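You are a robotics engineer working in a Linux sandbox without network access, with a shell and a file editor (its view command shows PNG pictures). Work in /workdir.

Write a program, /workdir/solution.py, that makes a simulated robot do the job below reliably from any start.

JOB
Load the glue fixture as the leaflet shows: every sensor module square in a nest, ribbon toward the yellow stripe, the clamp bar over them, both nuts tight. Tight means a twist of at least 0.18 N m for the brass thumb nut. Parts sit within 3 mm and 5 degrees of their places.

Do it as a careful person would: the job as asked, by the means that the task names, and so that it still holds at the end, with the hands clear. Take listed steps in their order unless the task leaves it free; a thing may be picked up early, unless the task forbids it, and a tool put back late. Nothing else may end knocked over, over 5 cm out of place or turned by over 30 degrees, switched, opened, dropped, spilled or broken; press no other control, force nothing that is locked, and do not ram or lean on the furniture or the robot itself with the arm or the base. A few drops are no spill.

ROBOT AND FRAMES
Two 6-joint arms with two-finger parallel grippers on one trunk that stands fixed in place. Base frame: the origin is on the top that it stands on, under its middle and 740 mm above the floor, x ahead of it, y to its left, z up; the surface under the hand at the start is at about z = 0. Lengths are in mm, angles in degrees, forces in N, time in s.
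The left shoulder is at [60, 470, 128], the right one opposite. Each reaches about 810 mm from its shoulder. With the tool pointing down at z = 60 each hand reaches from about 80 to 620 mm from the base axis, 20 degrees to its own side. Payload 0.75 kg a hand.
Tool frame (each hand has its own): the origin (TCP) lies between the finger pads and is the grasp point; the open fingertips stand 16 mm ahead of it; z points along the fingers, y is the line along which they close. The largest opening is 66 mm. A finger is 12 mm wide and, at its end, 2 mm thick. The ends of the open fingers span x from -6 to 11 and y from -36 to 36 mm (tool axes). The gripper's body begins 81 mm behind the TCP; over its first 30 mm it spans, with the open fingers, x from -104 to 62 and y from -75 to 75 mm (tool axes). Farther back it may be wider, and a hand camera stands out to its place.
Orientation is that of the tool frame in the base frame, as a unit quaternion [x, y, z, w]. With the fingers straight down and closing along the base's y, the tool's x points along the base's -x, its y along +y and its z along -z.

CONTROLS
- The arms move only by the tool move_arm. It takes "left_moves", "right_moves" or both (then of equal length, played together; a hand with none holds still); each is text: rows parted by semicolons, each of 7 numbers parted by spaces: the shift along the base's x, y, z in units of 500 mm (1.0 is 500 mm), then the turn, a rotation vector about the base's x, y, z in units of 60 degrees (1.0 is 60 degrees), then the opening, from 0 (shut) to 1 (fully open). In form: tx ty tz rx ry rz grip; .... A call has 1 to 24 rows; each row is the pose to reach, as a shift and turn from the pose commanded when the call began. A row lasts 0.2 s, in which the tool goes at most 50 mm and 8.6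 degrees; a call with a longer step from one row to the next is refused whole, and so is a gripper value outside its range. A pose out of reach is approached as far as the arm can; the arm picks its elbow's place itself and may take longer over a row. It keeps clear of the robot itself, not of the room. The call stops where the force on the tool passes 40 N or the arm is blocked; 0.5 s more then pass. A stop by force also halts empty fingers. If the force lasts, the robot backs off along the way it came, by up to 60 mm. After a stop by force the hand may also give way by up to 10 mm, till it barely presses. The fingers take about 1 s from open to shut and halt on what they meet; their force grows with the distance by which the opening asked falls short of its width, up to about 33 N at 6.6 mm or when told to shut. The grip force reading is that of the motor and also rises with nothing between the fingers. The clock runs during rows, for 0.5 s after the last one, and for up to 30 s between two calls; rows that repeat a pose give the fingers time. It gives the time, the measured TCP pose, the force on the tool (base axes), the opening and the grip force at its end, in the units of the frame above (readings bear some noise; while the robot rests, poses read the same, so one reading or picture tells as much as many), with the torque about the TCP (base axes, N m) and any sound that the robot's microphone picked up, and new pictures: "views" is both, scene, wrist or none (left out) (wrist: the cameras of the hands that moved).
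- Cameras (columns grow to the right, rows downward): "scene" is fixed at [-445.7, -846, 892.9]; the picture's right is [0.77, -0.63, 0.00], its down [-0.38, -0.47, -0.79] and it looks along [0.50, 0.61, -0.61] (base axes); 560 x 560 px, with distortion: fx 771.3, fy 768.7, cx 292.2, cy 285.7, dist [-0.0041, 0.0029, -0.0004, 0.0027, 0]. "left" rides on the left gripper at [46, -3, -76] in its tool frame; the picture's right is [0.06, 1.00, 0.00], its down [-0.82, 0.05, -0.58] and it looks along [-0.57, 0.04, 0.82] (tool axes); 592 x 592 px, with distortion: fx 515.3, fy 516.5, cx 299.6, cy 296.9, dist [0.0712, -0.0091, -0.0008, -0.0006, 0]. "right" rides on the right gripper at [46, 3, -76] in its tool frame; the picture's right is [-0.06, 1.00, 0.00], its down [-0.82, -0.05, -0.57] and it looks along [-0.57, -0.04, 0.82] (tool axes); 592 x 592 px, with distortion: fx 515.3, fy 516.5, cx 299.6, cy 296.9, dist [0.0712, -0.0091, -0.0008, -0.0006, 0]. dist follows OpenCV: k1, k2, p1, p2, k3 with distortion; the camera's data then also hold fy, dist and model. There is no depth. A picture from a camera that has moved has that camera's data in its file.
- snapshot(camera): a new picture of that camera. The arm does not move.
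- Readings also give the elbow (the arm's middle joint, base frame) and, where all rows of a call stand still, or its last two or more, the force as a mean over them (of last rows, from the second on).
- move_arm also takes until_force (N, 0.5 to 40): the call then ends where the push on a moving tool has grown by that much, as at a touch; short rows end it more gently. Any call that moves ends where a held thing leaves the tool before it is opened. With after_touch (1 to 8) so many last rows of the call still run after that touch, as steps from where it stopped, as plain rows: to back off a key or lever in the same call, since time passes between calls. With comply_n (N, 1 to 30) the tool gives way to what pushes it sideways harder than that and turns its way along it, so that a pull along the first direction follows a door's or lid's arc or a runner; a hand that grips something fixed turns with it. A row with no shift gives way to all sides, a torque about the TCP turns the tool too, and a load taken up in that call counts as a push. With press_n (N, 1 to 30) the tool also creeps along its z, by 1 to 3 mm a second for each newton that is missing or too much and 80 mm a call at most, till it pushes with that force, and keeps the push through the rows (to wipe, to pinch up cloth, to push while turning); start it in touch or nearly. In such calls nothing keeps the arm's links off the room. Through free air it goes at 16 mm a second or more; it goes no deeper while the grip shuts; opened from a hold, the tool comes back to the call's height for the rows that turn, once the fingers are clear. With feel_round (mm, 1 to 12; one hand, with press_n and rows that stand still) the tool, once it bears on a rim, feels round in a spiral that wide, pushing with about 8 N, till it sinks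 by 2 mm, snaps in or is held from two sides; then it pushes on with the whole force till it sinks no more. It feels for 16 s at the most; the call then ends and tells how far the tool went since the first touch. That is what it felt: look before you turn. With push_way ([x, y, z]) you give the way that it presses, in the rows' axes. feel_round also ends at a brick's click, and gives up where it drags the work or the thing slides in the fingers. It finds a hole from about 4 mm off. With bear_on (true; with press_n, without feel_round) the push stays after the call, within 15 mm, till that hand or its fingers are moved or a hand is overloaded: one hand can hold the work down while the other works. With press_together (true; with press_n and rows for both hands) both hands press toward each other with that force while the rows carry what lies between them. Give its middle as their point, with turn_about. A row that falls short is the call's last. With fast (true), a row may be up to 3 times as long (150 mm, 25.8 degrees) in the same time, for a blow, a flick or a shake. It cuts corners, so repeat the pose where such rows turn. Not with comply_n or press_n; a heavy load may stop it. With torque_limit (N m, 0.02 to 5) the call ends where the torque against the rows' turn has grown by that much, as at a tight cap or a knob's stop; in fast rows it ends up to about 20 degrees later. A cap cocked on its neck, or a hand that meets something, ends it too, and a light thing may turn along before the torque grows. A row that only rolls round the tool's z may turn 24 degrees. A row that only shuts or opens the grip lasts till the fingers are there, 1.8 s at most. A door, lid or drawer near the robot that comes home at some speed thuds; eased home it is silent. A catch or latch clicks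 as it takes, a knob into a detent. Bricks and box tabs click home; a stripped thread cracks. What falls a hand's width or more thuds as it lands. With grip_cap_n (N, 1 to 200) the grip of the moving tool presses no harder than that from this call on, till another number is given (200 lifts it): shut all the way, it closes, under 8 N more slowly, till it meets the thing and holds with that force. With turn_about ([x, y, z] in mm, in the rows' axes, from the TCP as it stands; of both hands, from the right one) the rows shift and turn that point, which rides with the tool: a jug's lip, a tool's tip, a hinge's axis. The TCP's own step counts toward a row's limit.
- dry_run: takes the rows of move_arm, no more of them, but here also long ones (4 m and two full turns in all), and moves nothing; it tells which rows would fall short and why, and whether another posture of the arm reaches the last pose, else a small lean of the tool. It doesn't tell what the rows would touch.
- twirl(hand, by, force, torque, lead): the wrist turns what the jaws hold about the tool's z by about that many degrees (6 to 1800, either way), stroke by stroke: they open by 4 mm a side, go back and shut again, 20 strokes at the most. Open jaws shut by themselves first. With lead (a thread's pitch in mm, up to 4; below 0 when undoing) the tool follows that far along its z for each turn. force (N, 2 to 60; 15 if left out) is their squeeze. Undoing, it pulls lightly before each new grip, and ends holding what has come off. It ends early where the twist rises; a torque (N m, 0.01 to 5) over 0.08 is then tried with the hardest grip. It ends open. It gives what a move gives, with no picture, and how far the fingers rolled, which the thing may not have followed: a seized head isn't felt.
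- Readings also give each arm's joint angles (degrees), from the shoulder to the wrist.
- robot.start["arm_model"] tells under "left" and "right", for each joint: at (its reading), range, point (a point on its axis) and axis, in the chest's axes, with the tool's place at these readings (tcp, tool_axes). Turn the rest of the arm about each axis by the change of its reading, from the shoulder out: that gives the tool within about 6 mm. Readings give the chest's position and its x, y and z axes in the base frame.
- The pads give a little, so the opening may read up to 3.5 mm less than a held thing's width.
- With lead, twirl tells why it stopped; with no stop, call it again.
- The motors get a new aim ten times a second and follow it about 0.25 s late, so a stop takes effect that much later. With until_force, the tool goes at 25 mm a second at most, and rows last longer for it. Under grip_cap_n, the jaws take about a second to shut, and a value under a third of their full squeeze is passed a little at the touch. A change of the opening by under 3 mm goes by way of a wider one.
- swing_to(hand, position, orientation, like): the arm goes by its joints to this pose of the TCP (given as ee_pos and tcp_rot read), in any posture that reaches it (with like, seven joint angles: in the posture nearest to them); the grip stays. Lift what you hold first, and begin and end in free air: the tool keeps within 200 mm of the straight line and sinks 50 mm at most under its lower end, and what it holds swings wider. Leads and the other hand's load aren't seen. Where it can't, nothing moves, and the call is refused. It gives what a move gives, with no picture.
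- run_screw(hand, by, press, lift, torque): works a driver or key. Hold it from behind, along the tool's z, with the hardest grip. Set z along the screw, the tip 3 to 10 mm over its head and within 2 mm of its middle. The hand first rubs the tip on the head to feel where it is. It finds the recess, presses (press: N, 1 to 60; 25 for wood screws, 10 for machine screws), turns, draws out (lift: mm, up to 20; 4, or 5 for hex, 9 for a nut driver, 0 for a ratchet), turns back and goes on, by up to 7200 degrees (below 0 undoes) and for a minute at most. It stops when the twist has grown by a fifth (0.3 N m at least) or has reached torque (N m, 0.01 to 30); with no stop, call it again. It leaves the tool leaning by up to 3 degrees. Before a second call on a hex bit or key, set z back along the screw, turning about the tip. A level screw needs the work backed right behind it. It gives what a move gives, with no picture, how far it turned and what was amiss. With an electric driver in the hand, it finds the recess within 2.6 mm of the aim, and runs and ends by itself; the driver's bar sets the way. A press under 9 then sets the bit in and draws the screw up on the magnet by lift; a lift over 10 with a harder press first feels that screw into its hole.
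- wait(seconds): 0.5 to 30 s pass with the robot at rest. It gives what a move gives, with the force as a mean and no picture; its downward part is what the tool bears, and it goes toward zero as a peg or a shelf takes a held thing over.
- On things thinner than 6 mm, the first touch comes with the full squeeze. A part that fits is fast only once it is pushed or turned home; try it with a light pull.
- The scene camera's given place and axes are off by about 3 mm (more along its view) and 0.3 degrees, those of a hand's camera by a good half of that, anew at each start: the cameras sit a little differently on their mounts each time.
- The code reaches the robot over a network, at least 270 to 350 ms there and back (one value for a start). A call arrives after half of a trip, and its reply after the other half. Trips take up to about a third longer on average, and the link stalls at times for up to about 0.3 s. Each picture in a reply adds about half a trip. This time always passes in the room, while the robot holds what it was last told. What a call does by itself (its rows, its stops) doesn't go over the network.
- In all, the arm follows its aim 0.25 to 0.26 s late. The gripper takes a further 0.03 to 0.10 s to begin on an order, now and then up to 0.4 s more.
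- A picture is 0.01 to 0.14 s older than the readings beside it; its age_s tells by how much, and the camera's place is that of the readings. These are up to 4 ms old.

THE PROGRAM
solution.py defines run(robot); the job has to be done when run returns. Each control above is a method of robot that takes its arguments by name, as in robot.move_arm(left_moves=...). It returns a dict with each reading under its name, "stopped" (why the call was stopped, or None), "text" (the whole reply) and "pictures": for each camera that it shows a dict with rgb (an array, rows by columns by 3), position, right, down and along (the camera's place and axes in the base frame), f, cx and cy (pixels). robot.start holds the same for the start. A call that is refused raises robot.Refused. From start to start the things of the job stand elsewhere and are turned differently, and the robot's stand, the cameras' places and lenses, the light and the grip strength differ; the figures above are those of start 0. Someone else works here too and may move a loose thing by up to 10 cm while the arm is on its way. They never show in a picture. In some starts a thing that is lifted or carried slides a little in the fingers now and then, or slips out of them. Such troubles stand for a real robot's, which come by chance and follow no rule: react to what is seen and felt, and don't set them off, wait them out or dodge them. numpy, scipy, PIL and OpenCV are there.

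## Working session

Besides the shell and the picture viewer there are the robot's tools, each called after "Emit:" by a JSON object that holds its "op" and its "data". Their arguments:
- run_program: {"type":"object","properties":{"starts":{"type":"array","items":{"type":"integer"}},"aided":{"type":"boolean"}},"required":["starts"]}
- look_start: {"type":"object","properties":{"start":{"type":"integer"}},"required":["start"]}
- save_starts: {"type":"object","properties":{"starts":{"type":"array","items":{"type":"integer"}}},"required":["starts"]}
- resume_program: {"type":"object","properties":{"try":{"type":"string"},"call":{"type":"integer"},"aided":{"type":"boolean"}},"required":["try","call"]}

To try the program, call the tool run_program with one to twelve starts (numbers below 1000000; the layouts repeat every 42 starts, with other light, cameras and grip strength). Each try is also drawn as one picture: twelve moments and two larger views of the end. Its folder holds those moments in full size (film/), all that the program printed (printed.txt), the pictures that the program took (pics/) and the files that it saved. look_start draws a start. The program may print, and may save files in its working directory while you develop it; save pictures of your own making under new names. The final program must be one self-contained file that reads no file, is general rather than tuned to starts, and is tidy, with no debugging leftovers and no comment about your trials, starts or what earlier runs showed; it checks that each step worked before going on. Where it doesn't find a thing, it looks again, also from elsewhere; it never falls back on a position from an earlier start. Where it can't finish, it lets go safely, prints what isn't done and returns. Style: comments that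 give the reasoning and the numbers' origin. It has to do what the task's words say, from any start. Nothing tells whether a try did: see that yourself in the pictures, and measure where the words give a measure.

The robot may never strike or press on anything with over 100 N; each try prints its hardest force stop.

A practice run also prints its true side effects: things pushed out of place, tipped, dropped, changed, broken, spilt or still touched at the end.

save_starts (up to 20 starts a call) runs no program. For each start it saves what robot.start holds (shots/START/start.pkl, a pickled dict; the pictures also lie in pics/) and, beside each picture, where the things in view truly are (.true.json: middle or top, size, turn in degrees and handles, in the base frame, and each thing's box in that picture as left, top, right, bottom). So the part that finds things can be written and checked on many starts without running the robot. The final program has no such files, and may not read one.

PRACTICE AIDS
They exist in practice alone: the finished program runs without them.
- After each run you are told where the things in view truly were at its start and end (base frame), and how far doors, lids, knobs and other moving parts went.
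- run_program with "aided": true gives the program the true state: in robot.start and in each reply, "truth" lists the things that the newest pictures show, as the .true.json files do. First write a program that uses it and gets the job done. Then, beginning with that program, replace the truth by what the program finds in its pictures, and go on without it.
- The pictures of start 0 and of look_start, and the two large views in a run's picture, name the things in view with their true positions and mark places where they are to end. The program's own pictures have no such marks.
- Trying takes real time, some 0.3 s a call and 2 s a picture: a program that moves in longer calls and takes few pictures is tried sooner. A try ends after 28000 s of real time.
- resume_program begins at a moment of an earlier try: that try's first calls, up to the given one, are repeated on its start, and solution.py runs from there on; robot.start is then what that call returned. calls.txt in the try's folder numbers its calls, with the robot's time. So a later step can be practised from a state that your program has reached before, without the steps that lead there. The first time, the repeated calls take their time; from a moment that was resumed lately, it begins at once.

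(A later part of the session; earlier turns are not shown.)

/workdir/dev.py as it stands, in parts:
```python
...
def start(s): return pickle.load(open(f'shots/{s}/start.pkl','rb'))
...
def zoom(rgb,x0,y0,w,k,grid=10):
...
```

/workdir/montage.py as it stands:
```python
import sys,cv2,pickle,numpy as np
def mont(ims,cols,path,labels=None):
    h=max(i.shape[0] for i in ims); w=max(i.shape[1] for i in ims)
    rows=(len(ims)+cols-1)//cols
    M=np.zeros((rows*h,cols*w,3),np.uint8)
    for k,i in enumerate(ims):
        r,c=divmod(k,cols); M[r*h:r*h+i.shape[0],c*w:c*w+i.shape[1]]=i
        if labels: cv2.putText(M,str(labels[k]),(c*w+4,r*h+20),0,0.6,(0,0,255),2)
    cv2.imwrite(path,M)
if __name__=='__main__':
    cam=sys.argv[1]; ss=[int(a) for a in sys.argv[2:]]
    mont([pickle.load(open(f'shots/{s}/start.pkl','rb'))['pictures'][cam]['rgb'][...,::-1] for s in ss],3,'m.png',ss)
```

View /workdir/m.png

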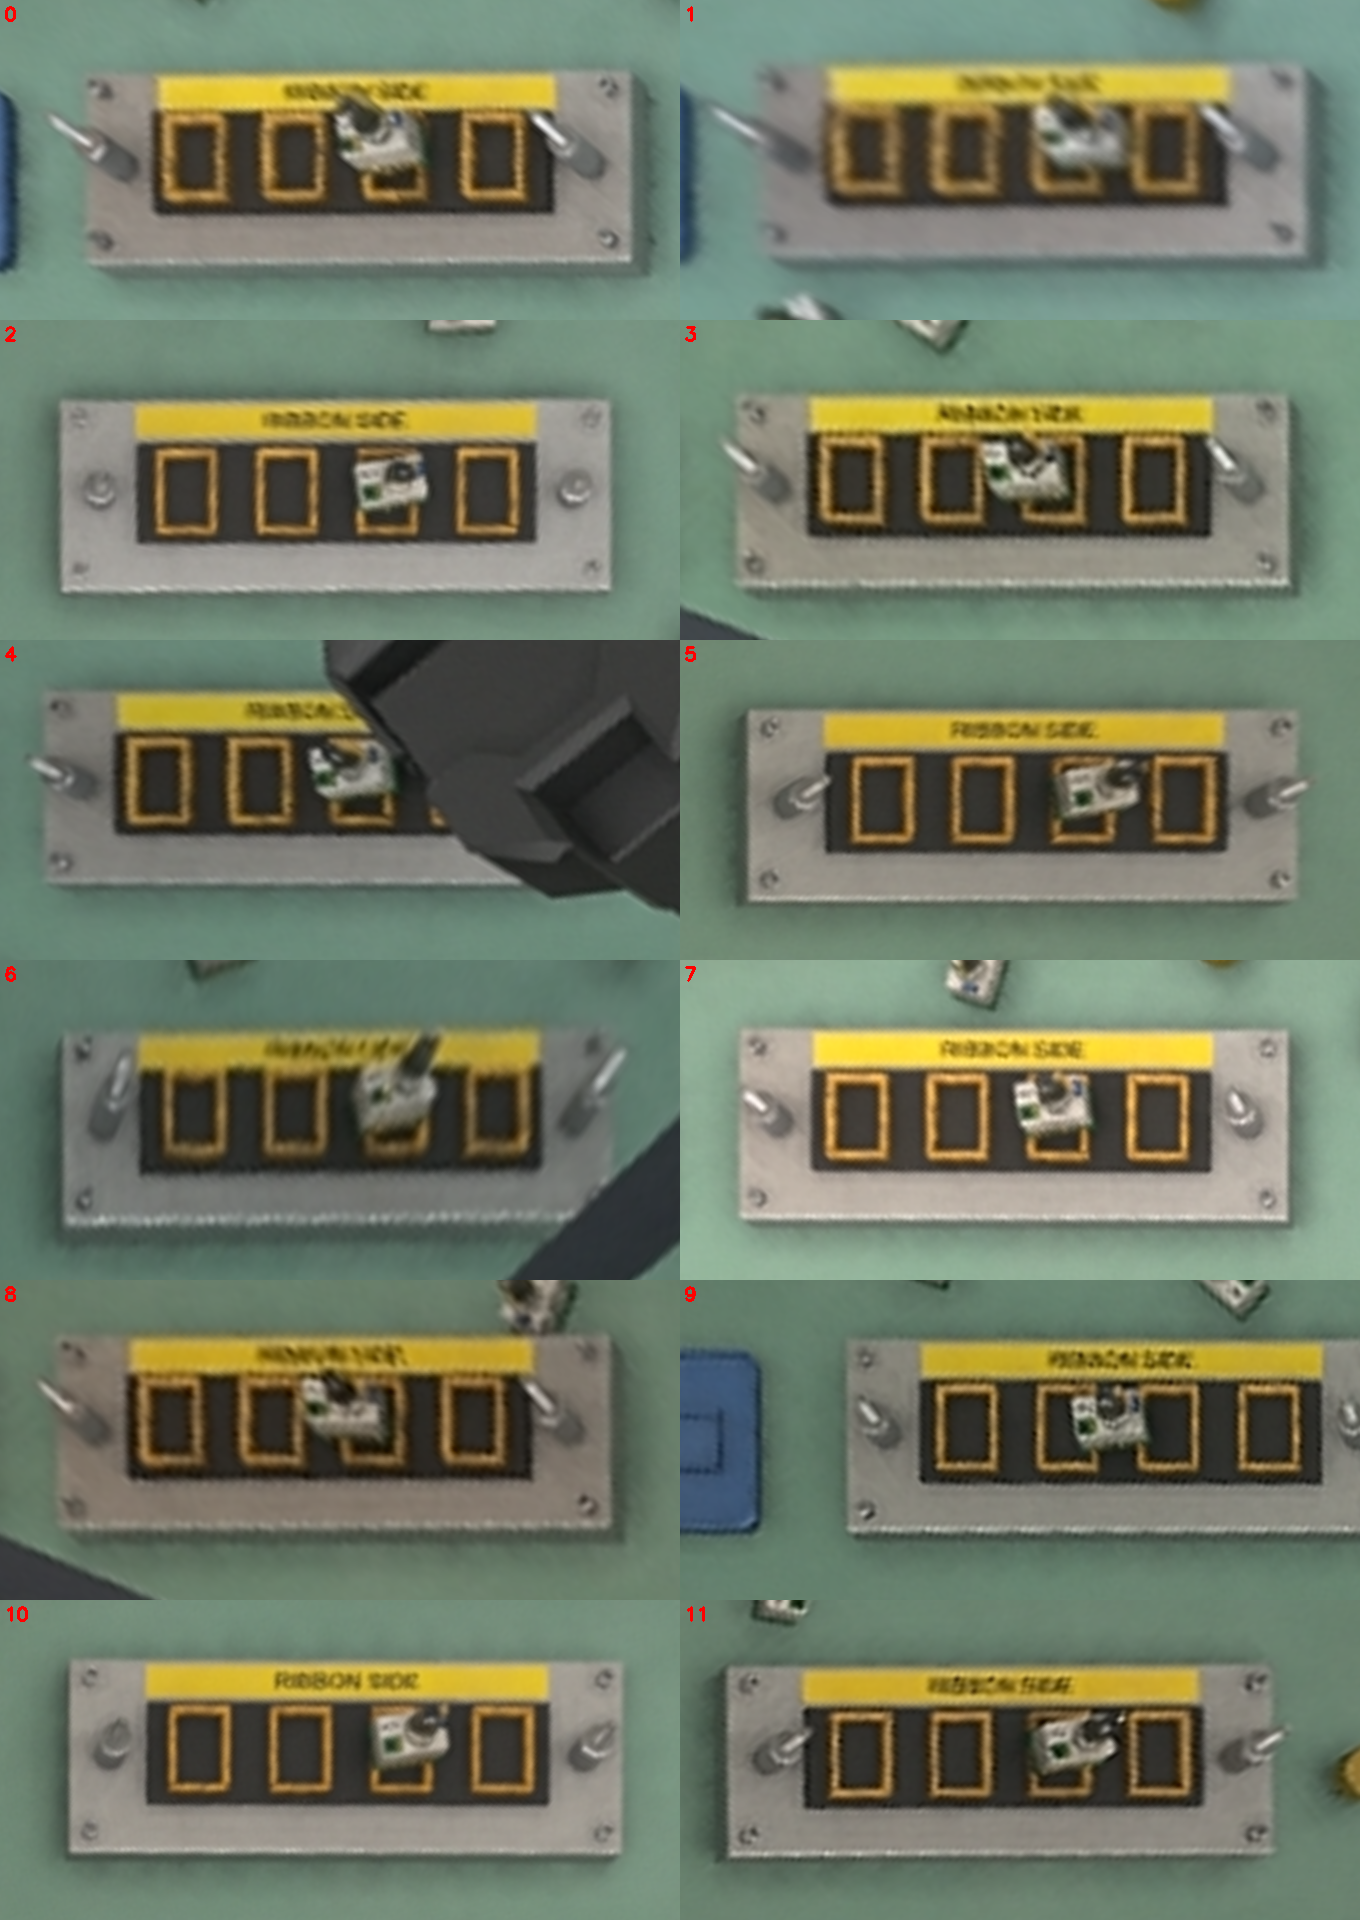

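```bash
cd /workdir; python3 -c "
from dev import *
L=pickle.load(open('runs/005_start0/log.pkl','rb'))
def im(k): return list(L[k]['pictures'].values())[0]['rgb']
mont([zoom(im(10),50,30,200,4),zoom(im(10),230,90,200,4),zoom(im(8),200,250,200,4),zoom(im(18),220,10,200,4)],2,'m.png')
"
```

```text
(no output)
```

View /workdir/m.png

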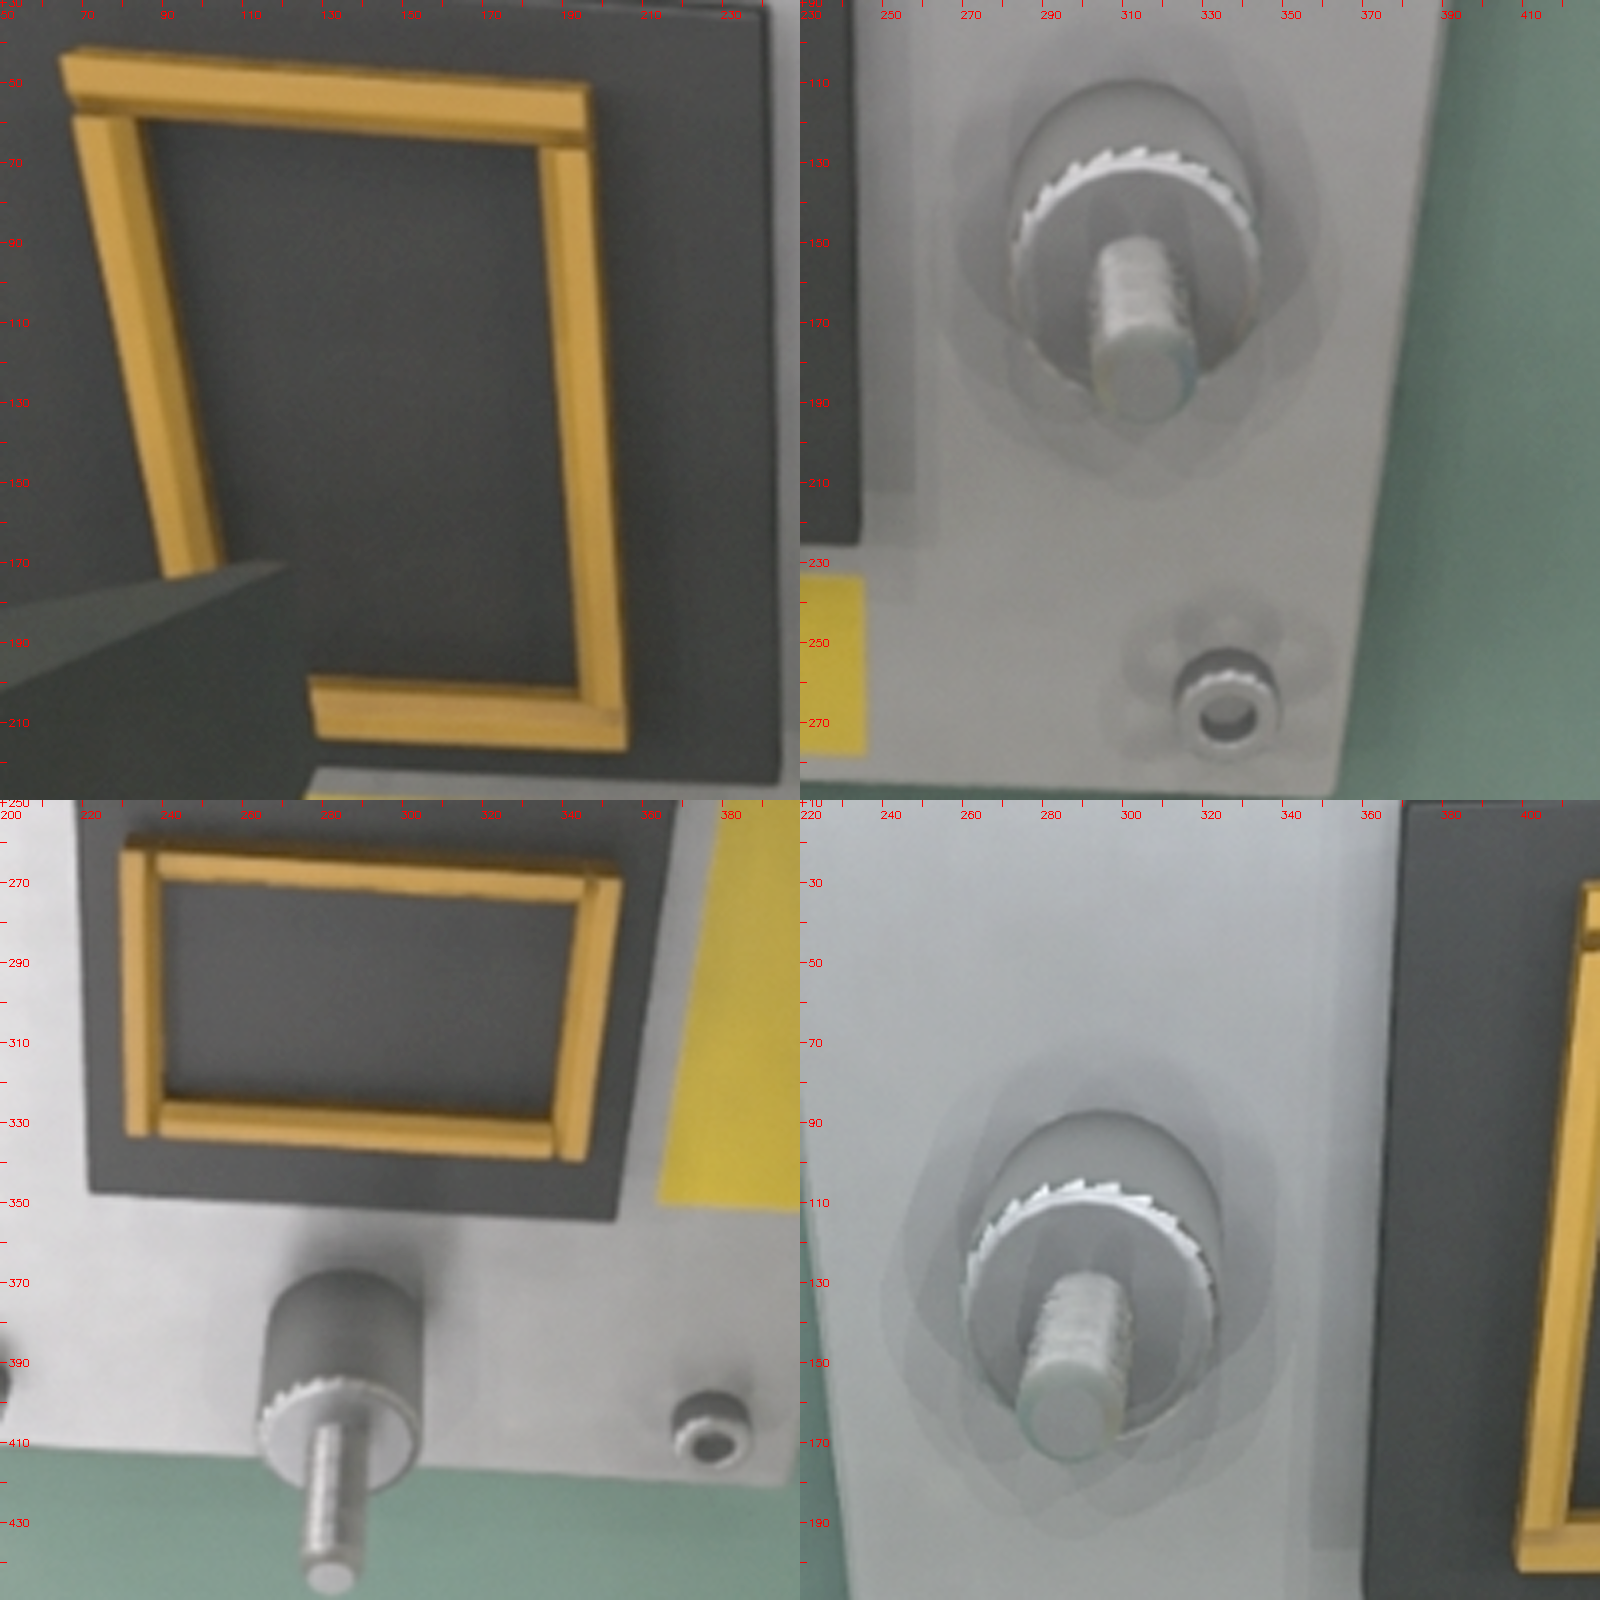

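```bash
mkdir -p /workdir/src; cd /workdir; cat > src/10_geometry.py <<'E'
import cv2
import numpy as np
from scipy.spatial import ConvexHull
from scipy.spatial.transform import Rotation

# ---------------------------------------------------------------- poses
# A pose is a 4x4 matrix; lengths are in mm, angles in degrees.


def pose(position=(0, 0, 0), turn=(0, 0, 0)):
    T = np.eye(4)
    T[:3, :3] = Rotation.from_rotvec(np.array(turn, float), degrees=True).as_matrix()
    T[:3, 3] = position
    return T


def flat(x, y, z=0.0, yaw=0.0):
    return pose((x, y, z), (0, 0, yaw))


def inv(T):
    return np.linalg.inv(T)


def apply(T, points):
    return np.asarray(points, float) @ T[:3, :3].T + T[:3, 3]


def turn_of(T):
    return Rotation.from_matrix(T[:3, :3]).as_rotvec(degrees=True)


def yaw_of(T):
    return np.degrees(np.arctan2(T[1, 0], T[0, 0]))


def tilt_of(T):
    return np.degrees(np.arccos(np.clip(T[2, 2], -1, 1)))


def wrap(angle):
    return (angle + 180) % 360 - 180


def norm(v):
    return float(np.linalg.norm(v))


def unit(v):
    return v / (np.linalg.norm(v, axis=-1, keepdims=True) + 1e-12)


# ---------------------------------------------------------------- pictures


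class Picture:
    """One picture with its lens; `pose` is the camera's place as the robot gives it."""

    def __init__(self, data):
        self.rgb = np.asarray(data["rgb"])
        self.image = cv2.GaussianBlur(self.rgb.astype(np.float32), (0, 0), 0.7)
        self.height, self.width = self.rgb.shape[:2]
        self.f = float(data["f"])
        self.K = np.array([[self.f, 0, data["cx"]], [0, data.get("fy", self.f), data["cy"]], [0, 0, 1]])
        self.dist = np.array(data.get("dist", np.zeros(5)), float)
        u, _, v = np.linalg.svd(np.array([data["right"], data["down"], data["along"]], float).T)
        self.pose = np.eye(4)
        self.pose[:3, :3] = u @ v
        self.pose[:3, 3] = data["position"]

    def project(self, points):
        """Pixels of points in the camera's frame; points far outside the view stay far outside."""
        z = np.maximum(points[..., 2], 1e-3)
        x, y = points[..., 0] / z, points[..., 1] / z
        r = np.minimum(x * x + y * y, 1.5)
        k1, k2, p1, p2, k3 = self.dist
        g = 1 + r * (k1 + r * (k2 + r * k3))
        xc, yc = np.clip(x, -1, 1), np.clip(y, -1, 1)
        u = x * g + 2 * p1 * xc * yc + p2 * (r + 2 * xc * xc)
        v = y * g + p1 * (r + 2 * yc * yc) + 2 * p2 * xc * yc
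        return np.stack([self.K[0, 0] * u + self.K[0, 2], self.K[1, 1] * v + self.K[1, 2]], -1)

    def rays(self, pixels):
        pixels = np.ascontiguousarray(pixels, float).reshape(-1, 1, 2)
        n = cv2.undistortPoints(pixels, self.K, self.dist).reshape(-1, 2)
        return unit(np.c_[n, np.ones(len(n))])

    def inside(self, pixels, margin=2):
        u, v = pixels[..., 0], pixels[..., 1]
        return (u >= margin) & (v >= margin) & (u <= self.width - 1 - margin) & (v <= self.height - 1 - margin)

    def sample(self, pixels, image=None):
        """Colours at a 2-D array of pixel places."""
        pixels = np.clip(pixels, -5, 5000).astype(np.float32)
        return cv2.remap(self.image if image is None else image, pixels[..., 0], pixels[..., 1],
                         cv2.INTER_LINEAR, borderMode=cv2.BORDER_REPLICATE)

    def on_plane(self, pixels, z, camera=None):
        """Where the rays of these pixels meet the level plane at height z."""
        camera = self.pose if camera is None else camera
        rays = self.rays(pixels) @ camera[:3, :3].T
        return camera[:3, 3] + rays * ((z - camera[2, 3]) / np.minimum(rays[:, 2], -1e-3))[:, None]
E
cat > src/20_shapes.py <<'E'


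# ---------------------------------------------------------------- shapes
# Colours under neutral light. Only the ratios between them are used, so brightness and colour cast drop out.
COLOURS = {
    "table": (92, 122, 106), "steel": (160, 160, 160), "steel side": (105, 105, 105), "mat": (52, 52, 54),
    "rim": (180, 130, 48), "stripe": (190, 162, 36), "housing": (165, 160, 155), "board": (32, 80, 52),
    "chip": (48, 48, 48), "lens": (52, 50, 44), "plug": (45, 105, 185), "ribbon": (120, 105, 55),
    "brass": (140, 108, 40), "brass side": (95, 85, 38), "bore": (70, 50, 20),
    "bar": (56, 56, 62), "bar side": (34, 36, 38), "finger": (34, 36, 35),
}
MATERIAL = {name: k for k, name in enumerate(COLOURS)}
LOG_COLOUR = np.log(np.array(list(COLOURS.values()), float))


def box(x0, x1, y0, y1, z0, z1):
    return [(x, y, z) for x in (x0, x1) for y in (y0, y1) for z in (z0, z1)]


def lathe(x, y, profile, sides=20):
    """A convex round body about an upright axis; the profile lists (radius, height)."""
    a = np.arange(sides) * 2 * np.pi / sides
    grow = 2 / (1 + np.cos(np.pi / sides))  # so the polygon has the circle's mean radius
    return [(x + grow * r * c, y + grow * r * s, z) for r, z in profile for c, s in zip(np.cos(a), np.sin(a))]


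class Shape:
    """A thing as a union of convex pieces, each of one material, given as (material, corner points)."""

    def __init__(self, pieces):
        planes, edges, spheres = [], [], []
        for k, (_, points) in enumerate(pieces):
            points = np.array(points, float)
            hull = ConvexHull(points)
            faces = hull.equations
            planes.append(np.unique(faces.round(6) + 0.0, axis=0))
            for i, others in enumerate(hull.neighbors):
                for corner, j in enumerate(others):
                    if i < j and faces[i, :3] @ faces[j, :3] < 0.9999:
                        a, b = points[np.delete(hull.simplices[i], corner)]
                        edges.append(np.r_[a, b, faces[i], faces[j], k])
            middle = (points.min(0) + points.max(0)) / 2
            spheres.append(np.r_[middle, np.linalg.norm(points - middle, axis=1).max()])
        self.planes, self.edges, self.spheres = planes, np.array(edges), np.array(spheres)
        self.material = np.array([MATERIAL[name] for name, _ in pieces])
        self.corners = np.vstack([points for _, points in pieces])

    def cast(self, T, rays):
        """For rays from the camera (T: the thing's pose there): the distance to the first piece met, and that piece."""
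        eye, rays = inv(T)[:3, 3], rays @ T[:3, :3]
        depth, piece = np.full(len(rays), np.inf), np.full(len(rays), -1)
        offset = self.spheres[:, :3] - eye
        near = (offset ** 2).sum(1)[:, None] - (offset @ rays.T) ** 2 < self.spheres[:, 3:] ** 2
        for k in np.flatnonzero(near.any(1)):
            ids = np.flatnonzero(near[k])
            planes = self.planes[k]
            slope = planes[:, :3] @ rays[ids].T
            slope[np.abs(slope) < 1e-9] = 1e-9
            reach = -(planes[:, :3] @ eye + planes[:, 3])[:, None] / slope
            enter = np.where(slope < 0, reach, -np.inf).max(0)
            hit = (enter < np.where(slope > 0, reach, np.inf).min(0)) & (enter > 0) & (enter < depth[ids])
            depth[ids[hit]], piece[ids[hit]] = enter[hit], k
        return depth, piece


def cast(things, rays):
    """Distance and material along each ray in a list of (shape, pose in the camera); the table lies behind all."""
    depth, material = np.full(len(rays), np.inf), np.full(len(rays), MATERIAL["table"])
    for shape, T in things:
        d, piece = shape.cast(T, rays)
        nearer = d < depth
        depth[nearer], material[nearer] = d[nearer], shape.material[piece[nearer]]
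    return depth, material
E
cat > src/30_fitting.py <<'E'


# ---------------------------------------------------------------- fitting a shape to a picture


class Outline:
    """The points where a shape at pose T (in the camera) should show a change of colour in the picture."""

    def __init__(self, picture, shape, T, others=(), spacing=4.0):
        e, eye = shape.edges, np.r_[inv(T)[:3, 3], 1]
        e = e[(e[:, 6:10] @ eye > 0) != (e[:, 10:14] @ eye > 0)]  # one face seen, the other not
        a, b = apply(T, e[:, :3]), apply(T, e[:, 3:6])
        length = np.linalg.norm(unit(a) - unit(b), axis=1) * picture.f
        count = np.where(length > 1, np.ceil(length / spacing), 0).astype(int)
        ids = np.repeat(np.arange(len(e)), count)
        share = (np.arange(len(ids)) - np.repeat(np.cumsum(count) - count, count) + 0.5) / count[ids]
        e = e[ids]
        points = e[:, :3] + share[:, None] * (e[:, 3:6] - e[:, :3])
        seen = apply(T, points)
        keep = (seen[:, 2] > 20) & picture.inside(picture.project(seen), 3)
        e, points, seen = e[keep], points[keep], seen[keep]
        pixels, piece = picture.project(seen), e[:, 14].astype(int)
        along = unit(picture.project(apply(T, points + 0.1 * unit(e[:, 3:6] - e[:, :3]))) - pixels)
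        normal = np.c_[along[:, 1], -along[:, 0]]
        middle = picture.project(apply(T, points + 0.1 * unit(shape.spheres[piece, :3] - points)))
        normal *= -np.sign(((middle - pixels) * normal).sum(1))[:, None]  # outward from the piece
        keep = np.zeros(len(points), bool)
        contrast = np.zeros((len(points), 3))
        if len(points):
            # Keep a point only if its piece is in sight just inside it and something else shows just outside.
            rays = picture.rays(np.vstack([pixels - 1.2 * normal, pixels + 1.2 * normal]))
            inner, outer = cast([(shape, T), *others], rays)[1].reshape(2, -1)
            depth = cast([(shape, T), *others], picture.rays(pixels + 0.3 * normal))[0]
            contrast = LOG_COLOUR[outer] - LOG_COLOUR[inner]
            keep = ((inner == shape.material[piece]) & (depth > np.linalg.norm(seen, axis=1) - 0.8)
                    & (np.linalg.norm(contrast, axis=1) > 0.25))
        self.points, self.pixels, self.normal = points[keep], pixels[keep], normal[keep]
        self.contrast, self.piece = contrast[keep], piece[keep]

    def __len__(self):
        return len(self.points)

    def response(self, picture, steps):
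        """How well the picture shows each point's change of colour at these steps along its normal (about 0 to 1)."""
        along = np.c_[self.normal[:, 1], -self.normal[:, 0]]
        places = self.pixels[:, None] + self.normal[:, None] * np.r_[steps[0] - 1, steps, steps[-1] + 1][:, None]
        colour = sum(picture.sample(places + k * along[:, None]) for k in (-1, 0, 1)) / 3
        level = cv2.blur(colour, (7, 1)) + 8
        change = colour[:, 2:] - colour[:, :-2]
        way = unit(self.contrast)[:, None]
        relative = change / level[:, 1:-1]
        fitting = (relative * way).sum(2)
        fitting -= 0.5 * np.linalg.norm(relative - fitting[..., None] * way, axis=2)
        # The peak's place is read from the plain change, which unlike the relative one is not drawn to the dark side.
        return fitting / (0.5 * np.linalg.norm(self.contrast, axis=1)[:, None]), (change * way).sum(2)

    def search(self, picture, reach):
        """The offset along each normal to the best matching edge, and that match's weight."""
        steps = np.arange(-reach - 1, reach + 2.0)
        match, change = self.response(picture, steps)
        peak = (change[:, 1:-1] >= change[:, :-2]) & (change[:, 1:-1] > change[:, 2:])
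        worth = np.clip(match[:, 1:-1], 0, 0.7) * peak * np.exp(-0.5 * (steps[1:-1] / (0.8 * reach)) ** 2)
        rows, k = np.arange(len(self)), worth.argmax(1) + 1
        before, at, after = change[rows, k - 1], change[rows, k], change[rows, k + 1]
        offset = steps[k] + np.clip(0.5 * (before - after) / np.minimum(before - 2 * at + after, -1e-6), -0.5, 0.5)
        return offset, np.clip((match[rows, k] - 0.08) / 0.35, 0, 1) * (worth.max(1) > 0)


class Fit:
    """A fitted pose T in the camera, the share of the outline found there, and the pose's covariance."""

    def __init__(self, T, share=0.0, count=0, covariance=None):
        self.T, self.share, self.count = T, share, count
        self.covariance = np.eye(6) * 1e4 if covariance is None else covariance


def fit(picture, shape, T, others=(), prior=None, spread=(30, 30, 30, 10, 10, 10), reaches=(10, 7, 5, 3, 3, 2)):
    """Moves a shape from T till its outline lies on the picture's edges.

    `spread` tells how far (mm, degrees, in the shape's own axes) it may lie from the pose `prior`.
    """
    prior = T if prior is None else prior
    pull = np.diag(1 / np.square(np.array(spread, float)))
    for reach in reaches:
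        line = Outline(picture, shape, T, others)
        if len(line) < 12:
            return Fit(T)
        offset, weight = line.search(picture, reach)
        goal = ((line.pixels + line.normal * offset[:, None]) * line.normal).sum(1)

        def across(U):
            return (picture.project(apply(U, line.points)) * line.normal).sum(1)

        for scale in (reach, 0.6 * reach, 0.4 * reach):
            now = across(T)
            J = np.stack([across(T @ pose(d[:3], d[3:])) - now for d in 0.01 * np.eye(6)], 1) / 0.01
            miss = goal - now
            # Neighbouring points err alike, so each counts as a measurement good to 1.5 px only.
            w = weight / (1 + (miss / max(scale, 0.8)) ** 2) ** 2 / 1.5 ** 2
            away = inv(prior) @ T
            information = J.T @ (J * w[:, None]) + pull
            step = np.linalg.solve(information, J.T @ (w * miss) - pull @ np.r_[away[:3, 3], turn_of(away)])
            T = T @ pose(step[:3], step[3:])
    found = (weight > 0.25) & (np.abs(goal - across(T)) < 1.5)
    return Fit(T, found.mean(), int(found.sum()), np.linalg.inv(information))
E
cat > models_dev.py <<'E'
def make_fixture(d):
    P=[("steel",box(-d['px'],d['px'],-d['py'],d['py'],0,d['pz'])),
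       ("mat",box(-d['mx'],d['mx'],-d['my'],d['my'],d['pz'],d['mz'])),
       ("stripe",box(d['s0'],d['s1'],-d['sy'],d['sy'],d['pz'],d['pz']+0.2))]
    prof=[(0,d['mz']),(0,d['r1']),(d['ra'],d['r2']),(d['rb'],d['r3']),(d['rc'],d['mz'])]
    for y in np.array([-1.5,-.5,.5,1.5])*d['pitch']:
        for s in (-1,1):
            P.append(("rim",[(s*(d['nx']+o),y+e*(d['ny']+d['ex']),z) for o,z in prof for e in (-1,1)]))
            P.append(("rim",[(e*(d['nx']+d['ey']),y+s*(d['ny']+o),z) for o,z in prof for e in (-1,1)]))
    for s in (-1,1):
        P.append(("steel side",lathe(0,s*d['sty'],[(d['cr'],d['pz']),(d['cr'],d['cz']-.7)])))
        P.append(("steel",lathe(0,s*d['sty'],[(d['cr'],d['cz']-.7),(d['cr']-.7,d['cz'])])))
        P.append(("steel",lathe(0,s*d['sty'],[(3,d['cz']),(3,d['stz']-.7),(2.3,d['stz'])],12)))
    return Shape(P)
FIX=dict(px=48,py=137,pz=15,mx=25,my=100,mz=16,s0=28,s1=44,sy=100,pitch=50,nx=18,ny=12,r1=19,ra=1.5,r2=21,rb=3.2,r3=20,rc=2,ex=3,ey=2,sty=118,cr=8,cz=28,stz=50)
E
cat > lib.py <<'E'
import glob,pickle,json,sys,time
for _f in sorted(glob.glob('/workdir/src/[1-3]*.py')): exec(compile(open(_f).read(),_f,'exec'))
from montage import mont
from dev import start,truth,zoom
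np.set_printoptions(precision=2,suppress=True,linewidth=160)
def draw(pic,things,k=2,crop=None,others=(),img=None):
    im=cv2.resize(pic.rgb[...,::-1],None,fx=k,fy=k,interpolation=cv2.INTER_CUBIC) if img is None else img
    for n,(sh,T) in enumerate(things):
        l=Outline(pic,sh,T,[t for j,t in enumerate(things) if j!=n]+list(others),spacing=2.5)
        if not len(l): continue
        o,w=l.search(pic,2)
        for p,oo,ww in zip(l.pixels,o,w):
            c=(0,255,0) if ww>.25 and abs(oo)<1.5 else (0,0,255)
            cv2.circle(im,(int((p[0]+.5)*k*16-8),int((p[1]+.5)*k*16-8)),14,c,-1,cv2.LINE_AA,4)
    if crop is not None:
        x,y,r=crop; im=cv2.getRectSubPix(im,(int(2*r*k),int(2*r*k)),(x*k,y*k))
    return im
def load(run): return pickle.load(open(glob.glob(f'/workdir/runs/{run}*/log.pkl')[0],'rb'))
def six(T): return np.r_[T[:3,3],turn_of(T)]
E
cat > t1.py <<'E'
from lib import *
exec(open('models_dev.py').read())
L=load('005'); F=make_fixture(FIX)
ims=[]
for k in (4,5,6,7,8,9,10,18,14):
    pic=Picture(list(L[k]['pictures'].values())[0])
    T0=inv(pic.pose)@flat(260,50)
    t=time.time()
    f=fit(pic,F,T0,reaches=(40,30,20,14,10,7,5,3,3,2))
    cam=flat(260,50)@inv(f.T)
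    print(k,f.share,f.count,cam[:3,3]-pic.pose[:3,3],turn_of(cam@inv(pic.pose)),np.sqrt(np.diag(f.covariance)),time.time()-t)
    ims.append(draw(pic,[(F,f.T)],1))
mont(ims,3,'m.png')
E
python3 t1.py
```

```text
4 0.6939252336448598 891 [10.52  2.03  3.62] [ 0.23  2.47 -0.47] [0.1  0.08 0.23 0.18 0.43 0.04] 0.3143148422241211
5 0.5175375805297066 723 [ 0.25  2.58 -0.95] [ 0.65  0.22 -0.14] [0.12 0.06 0.2  0.17 0.2  0.08] 0.31849026679992676
6 0.5069551777434312 656 [-4.17  1.96 -3.44] [ 1.   -1.69 -0.02] [0.08 0.04 0.13 0.15 0.15 0.06] 0.26429200172424316
7 0.5379591836734694 659 [-4.98  5.36 -4.18] [-0.25 -2.18 -0.41] [0.12 0.07 0.26 0.13 0.24 0.07] 0.2512326240539551
8 0.5203180212014135 589 [15.58  2.19  0.74] [ 0.74  5.26 -0.29] [0.07 0.08 0.21 0.14 0.25 0.05] 0.2212848663330078
9 0.5777295733911786 799 [7.04 2.76 4.64] [ 1.25  2.31 -0.2 ] [0.06 0.07 0.1  0.06 0.23 0.03] 0.28771090507507324
10 0.5552 347 [-5.22  3.04 -3.12] [ 0.76 -2.2  -0.72] [0.25 0.07 0.55 0.27 0.26 0.11] 0.17228460311889648
18 0.5911413969335605 347 [-2.71 -1.45 -5.02] [-2.42 -4.19  2.19] [0.23 0.07 0.61 0.3  0.27 0.1 ] 0.1569061279296875
14 0.43333333333333335 130 [-29.62 -30.02  33.6 ] [-3.75 -2.9  -0.1 ] [1.41 2.27 1.43 0.53 0.45 0.39] 0.11652445793151855
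```

View /workdir/m.png

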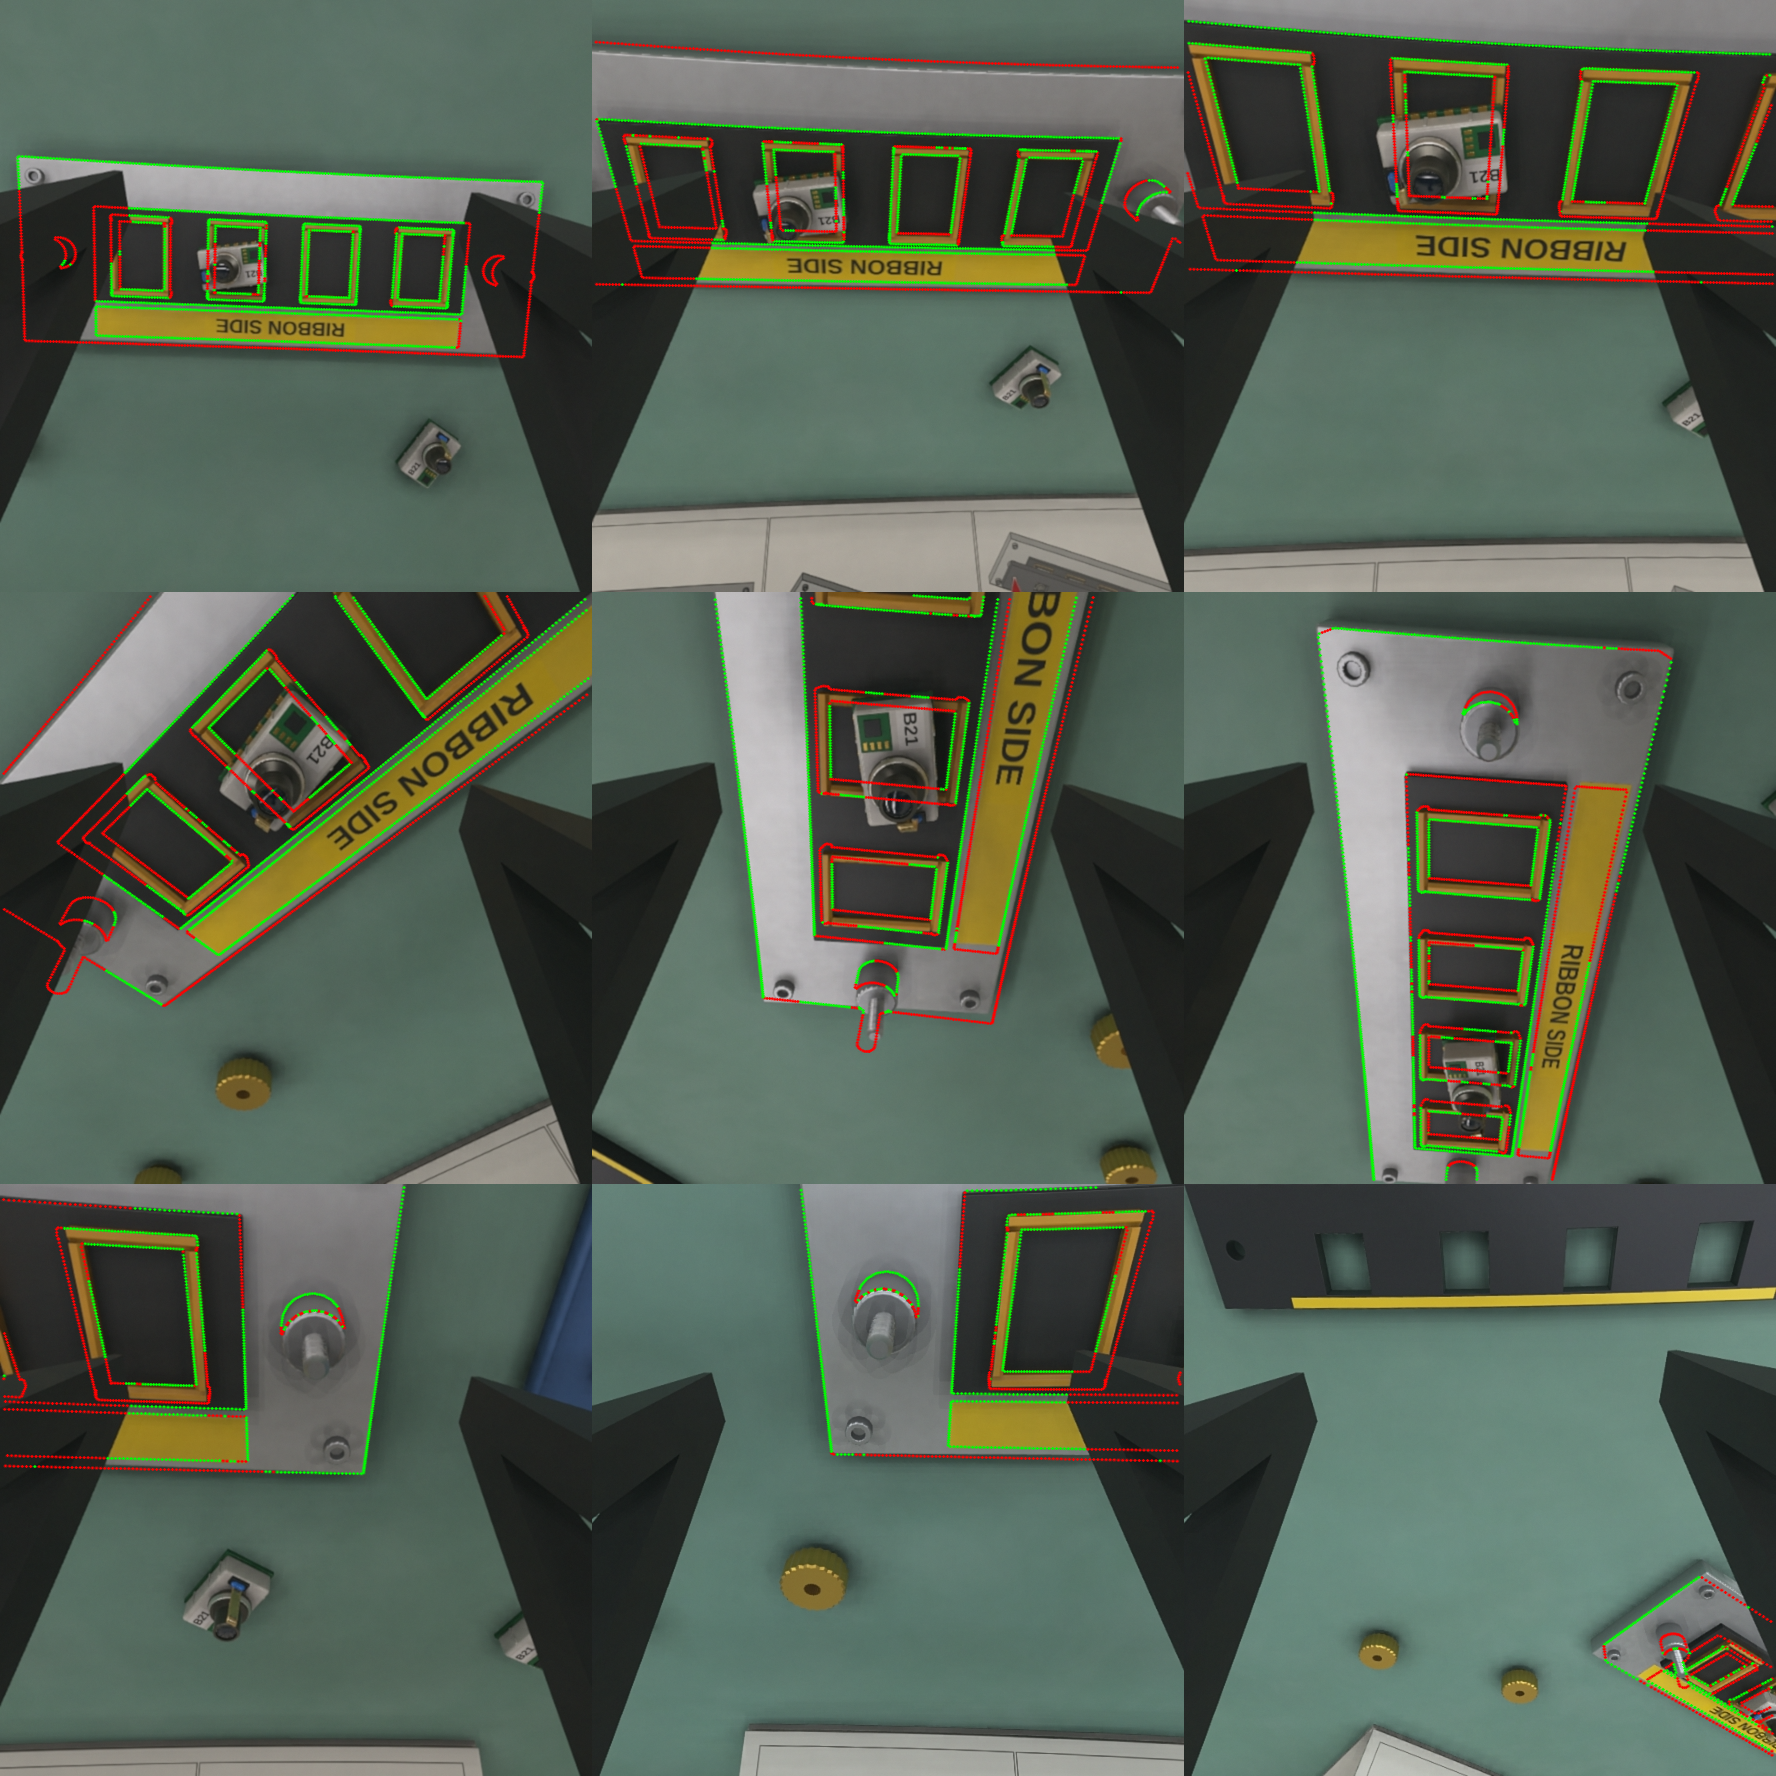

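```bash
cd /workdir; cat > solution.py <<'E'
import numpy as np, pickle
from scipy.spatial.transform import Rotation as Rot
DOWN=np.diag([-1.,1,-1])
def pose(yaw,pitch=0,roll=0):
    return Rot.from_euler('z',yaw,degrees=True).as_matrix()@Rot.from_euler('y',pitch,degrees=True).as_matrix()@Rot.from_euler('x',roll,degrees=True).as_matrix()@DOWN
def run(robot):
    log=[robot.start]
    cmd={h:[np.array(robot.start[h+'_ee_pos']),DOWN.copy()] for h in ('left','right')}
    def go(h,p,R,grip=1,views='wrist',tag='',hold=2):
        p0,R0=cmd[h]; d=np.array(p)-p0; w=Rot.from_matrix(R@R0.T).as_rotvec(degrees=True)
        n=int(max(np.linalg.norm(d)/40,np.linalg.norm(w)/8,0))+1
        rows=[np.r_[d/500*k/n,w/60*k/n,grip] for k in range(1,n+1)]
        rows+=rows[-1:]*hold
        kw={'views':views} if views else {}
        r=robot.move_arm(**{h+'_moves':';'.join(' '.join('%.5f'%v for v in x) for x in rows)},**kw)
        cmd[h]=[np.array(p,float),R]
        if r['stopped']: print(r['text'])
        r['cmd']=(h,np.array(p,float),R); r['tag']=tag; log.append(r); return r
    go('right',[250,-300,250],pose(0),views=None)
    for g in (0.8,0.6,0.4,0.2,0,0.5,1): go('right',[250,-300,250],pose(0),g,tag='finger')
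    for g in (0.6,0.3,0,1): go('left',[300,250,250],pose(0),g,tag='finger')
    for p,R in [([240,50,130],pose(0,15)),([200,100,80],pose(0,-15)),([190,150,60],pose(0,-20)),([260,170,80],pose(-45)),([260,210,70],pose(-90,-15)),([260,100,90],pose(-90,25)),([290,130,90],pose(-135)),([300,60,110],pose(-180)),([300,130,80],pose(-180)),([260,80,100],pose(-225)),([240,80,100],pose(-100)),([230,60,100],pose(0)),([250,100,80],pose(45)),([260,110,75],pose(90))]:
        go('left',p,R,tag='fix')
    go('left',[340,200,100],pose(45),views=None)
    for y in (45,0,-45,-90):
        d=np.array([np.cos(np.radians(y)),np.sin(np.radians(y)),0])
        go('left',np.array([372,141,55])-10*d,pose(y),tag='mod')
        go('left',np.array([372,141,45])-60*d,pose(y),tag='mod') if y in(-45,-90) else 0
    go('left',[372,141,60],pose(-135),tag='mod'); go('left',[372,141,55],pose(-180),tag='mod'); go('left',[372,141,50],pose(-213),tag='mod')
    go('left',[372,141,100],pose(-100),views=None)
    go('left',[250,200,100],pose(0),views=None)
    p=np.array([250,200,100.])
    for ax in range(3):
        for d in (1,1,1,1,2,2,2,4,-1,-1,-1,-1,-2,-2,-2,-2,-2,-4,-4,4,4,4):
            p[ax]+=d; go('left',p.copy(),pose(0),views=None,tag='fr',hold=0)
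    go('left',[250,300,200],pose(0),views=None)
    for p,R in [([160,-300,150],pose(38,20)),([139,-277,120],pose(-52,20)),([139,-277,50],pose(-52,0)),([190,-340,50],pose(-52,0)),([139,-277,60],pose(38,0)),([110,-240,60],pose(128,0)),([139,-277,130],pose(128,10)),([139,-277,100],pose(218,10))]:
        go('right',p,R,tag='bar')
    go('right',[300,-200,100],pose(90),views=None)
    for p,R in [([369,-101,45],pose(90)),([369,-150,40],pose(90)),([369,-101,30],pose(45)),([369,-101,80],pose(45))]:
        go('right',p,R,tag='nut')
    for p,R in [([260,-110,75],pose(90,-15)),([260,-50,90],pose(90)),([260,0,90],pose(135)),([290,-40,90],pose(180)),([220,-50,90],pose(30)),([220,-10,90],pose(0))]:
        go('right',p,R,tag='fix')
    pickle.dump(log,open('log.pkl','wb'))
E
```

```text
(no output)
```

Emit:
{"op": "run_program", "data": {"starts": [0], "aided": true}}

```text
start 0: the program ran to its end; ended at 220 s after 124 calls; force stops 0; side effects: none; picture: runs/006_start0/film.png
truly, at the start (base frame, mm): sensor module middle [411.0, 350.0, 14.0], turned 154.0 degrees; sensor module middle [387.0, 274.0, 14.0], turned 154.0 degrees; sensor module middle [372.0, 141.0, 14.0], turned 147.0 degrees; sensor module middle [262.0, 24.0, 33.0], turned -81.0 degrees; clamp bar middle [139.0, -277.0, 4.0], turned -52.0 degrees; brass thumb nut middle [399.0, -199.0, 8.0], turned -47.0 degrees; brass thumb nut middle [369.0, -101.0, 8.0], turned 11.0 degrees; blue carrier tray middle [260.0, 335.0, 4.0], turned -90.0 degrees; leaflet middle [580.0, 61.0, 133.0], turned -88.0 degrees
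truly, at the end (base frame, mm): sensor module middle [411.0, 350.0, 14.0], turned 154.0 degrees; sensor module middle [372.0, 141.0, 14.0], turned 147.0 degrees; sensor module middle [262.0, 24.0, 33.0], turned -81.0 degrees; clamp bar middle [139.0, -277.0, 4.0], turned -52.0 degrees; brass thumb nut middle [399.0, -199.0, 8.0], turned -47.0 degrees; brass thumb nut middle [369.0, -101.0, 8.0], turned 11.0 degrees; blue carrier tray middle [260.0, 335.0, 4.0], turned -90.0 degrees; leaflet middle [580.0, 61.0, 133.0], turned -88.0 degrees
```

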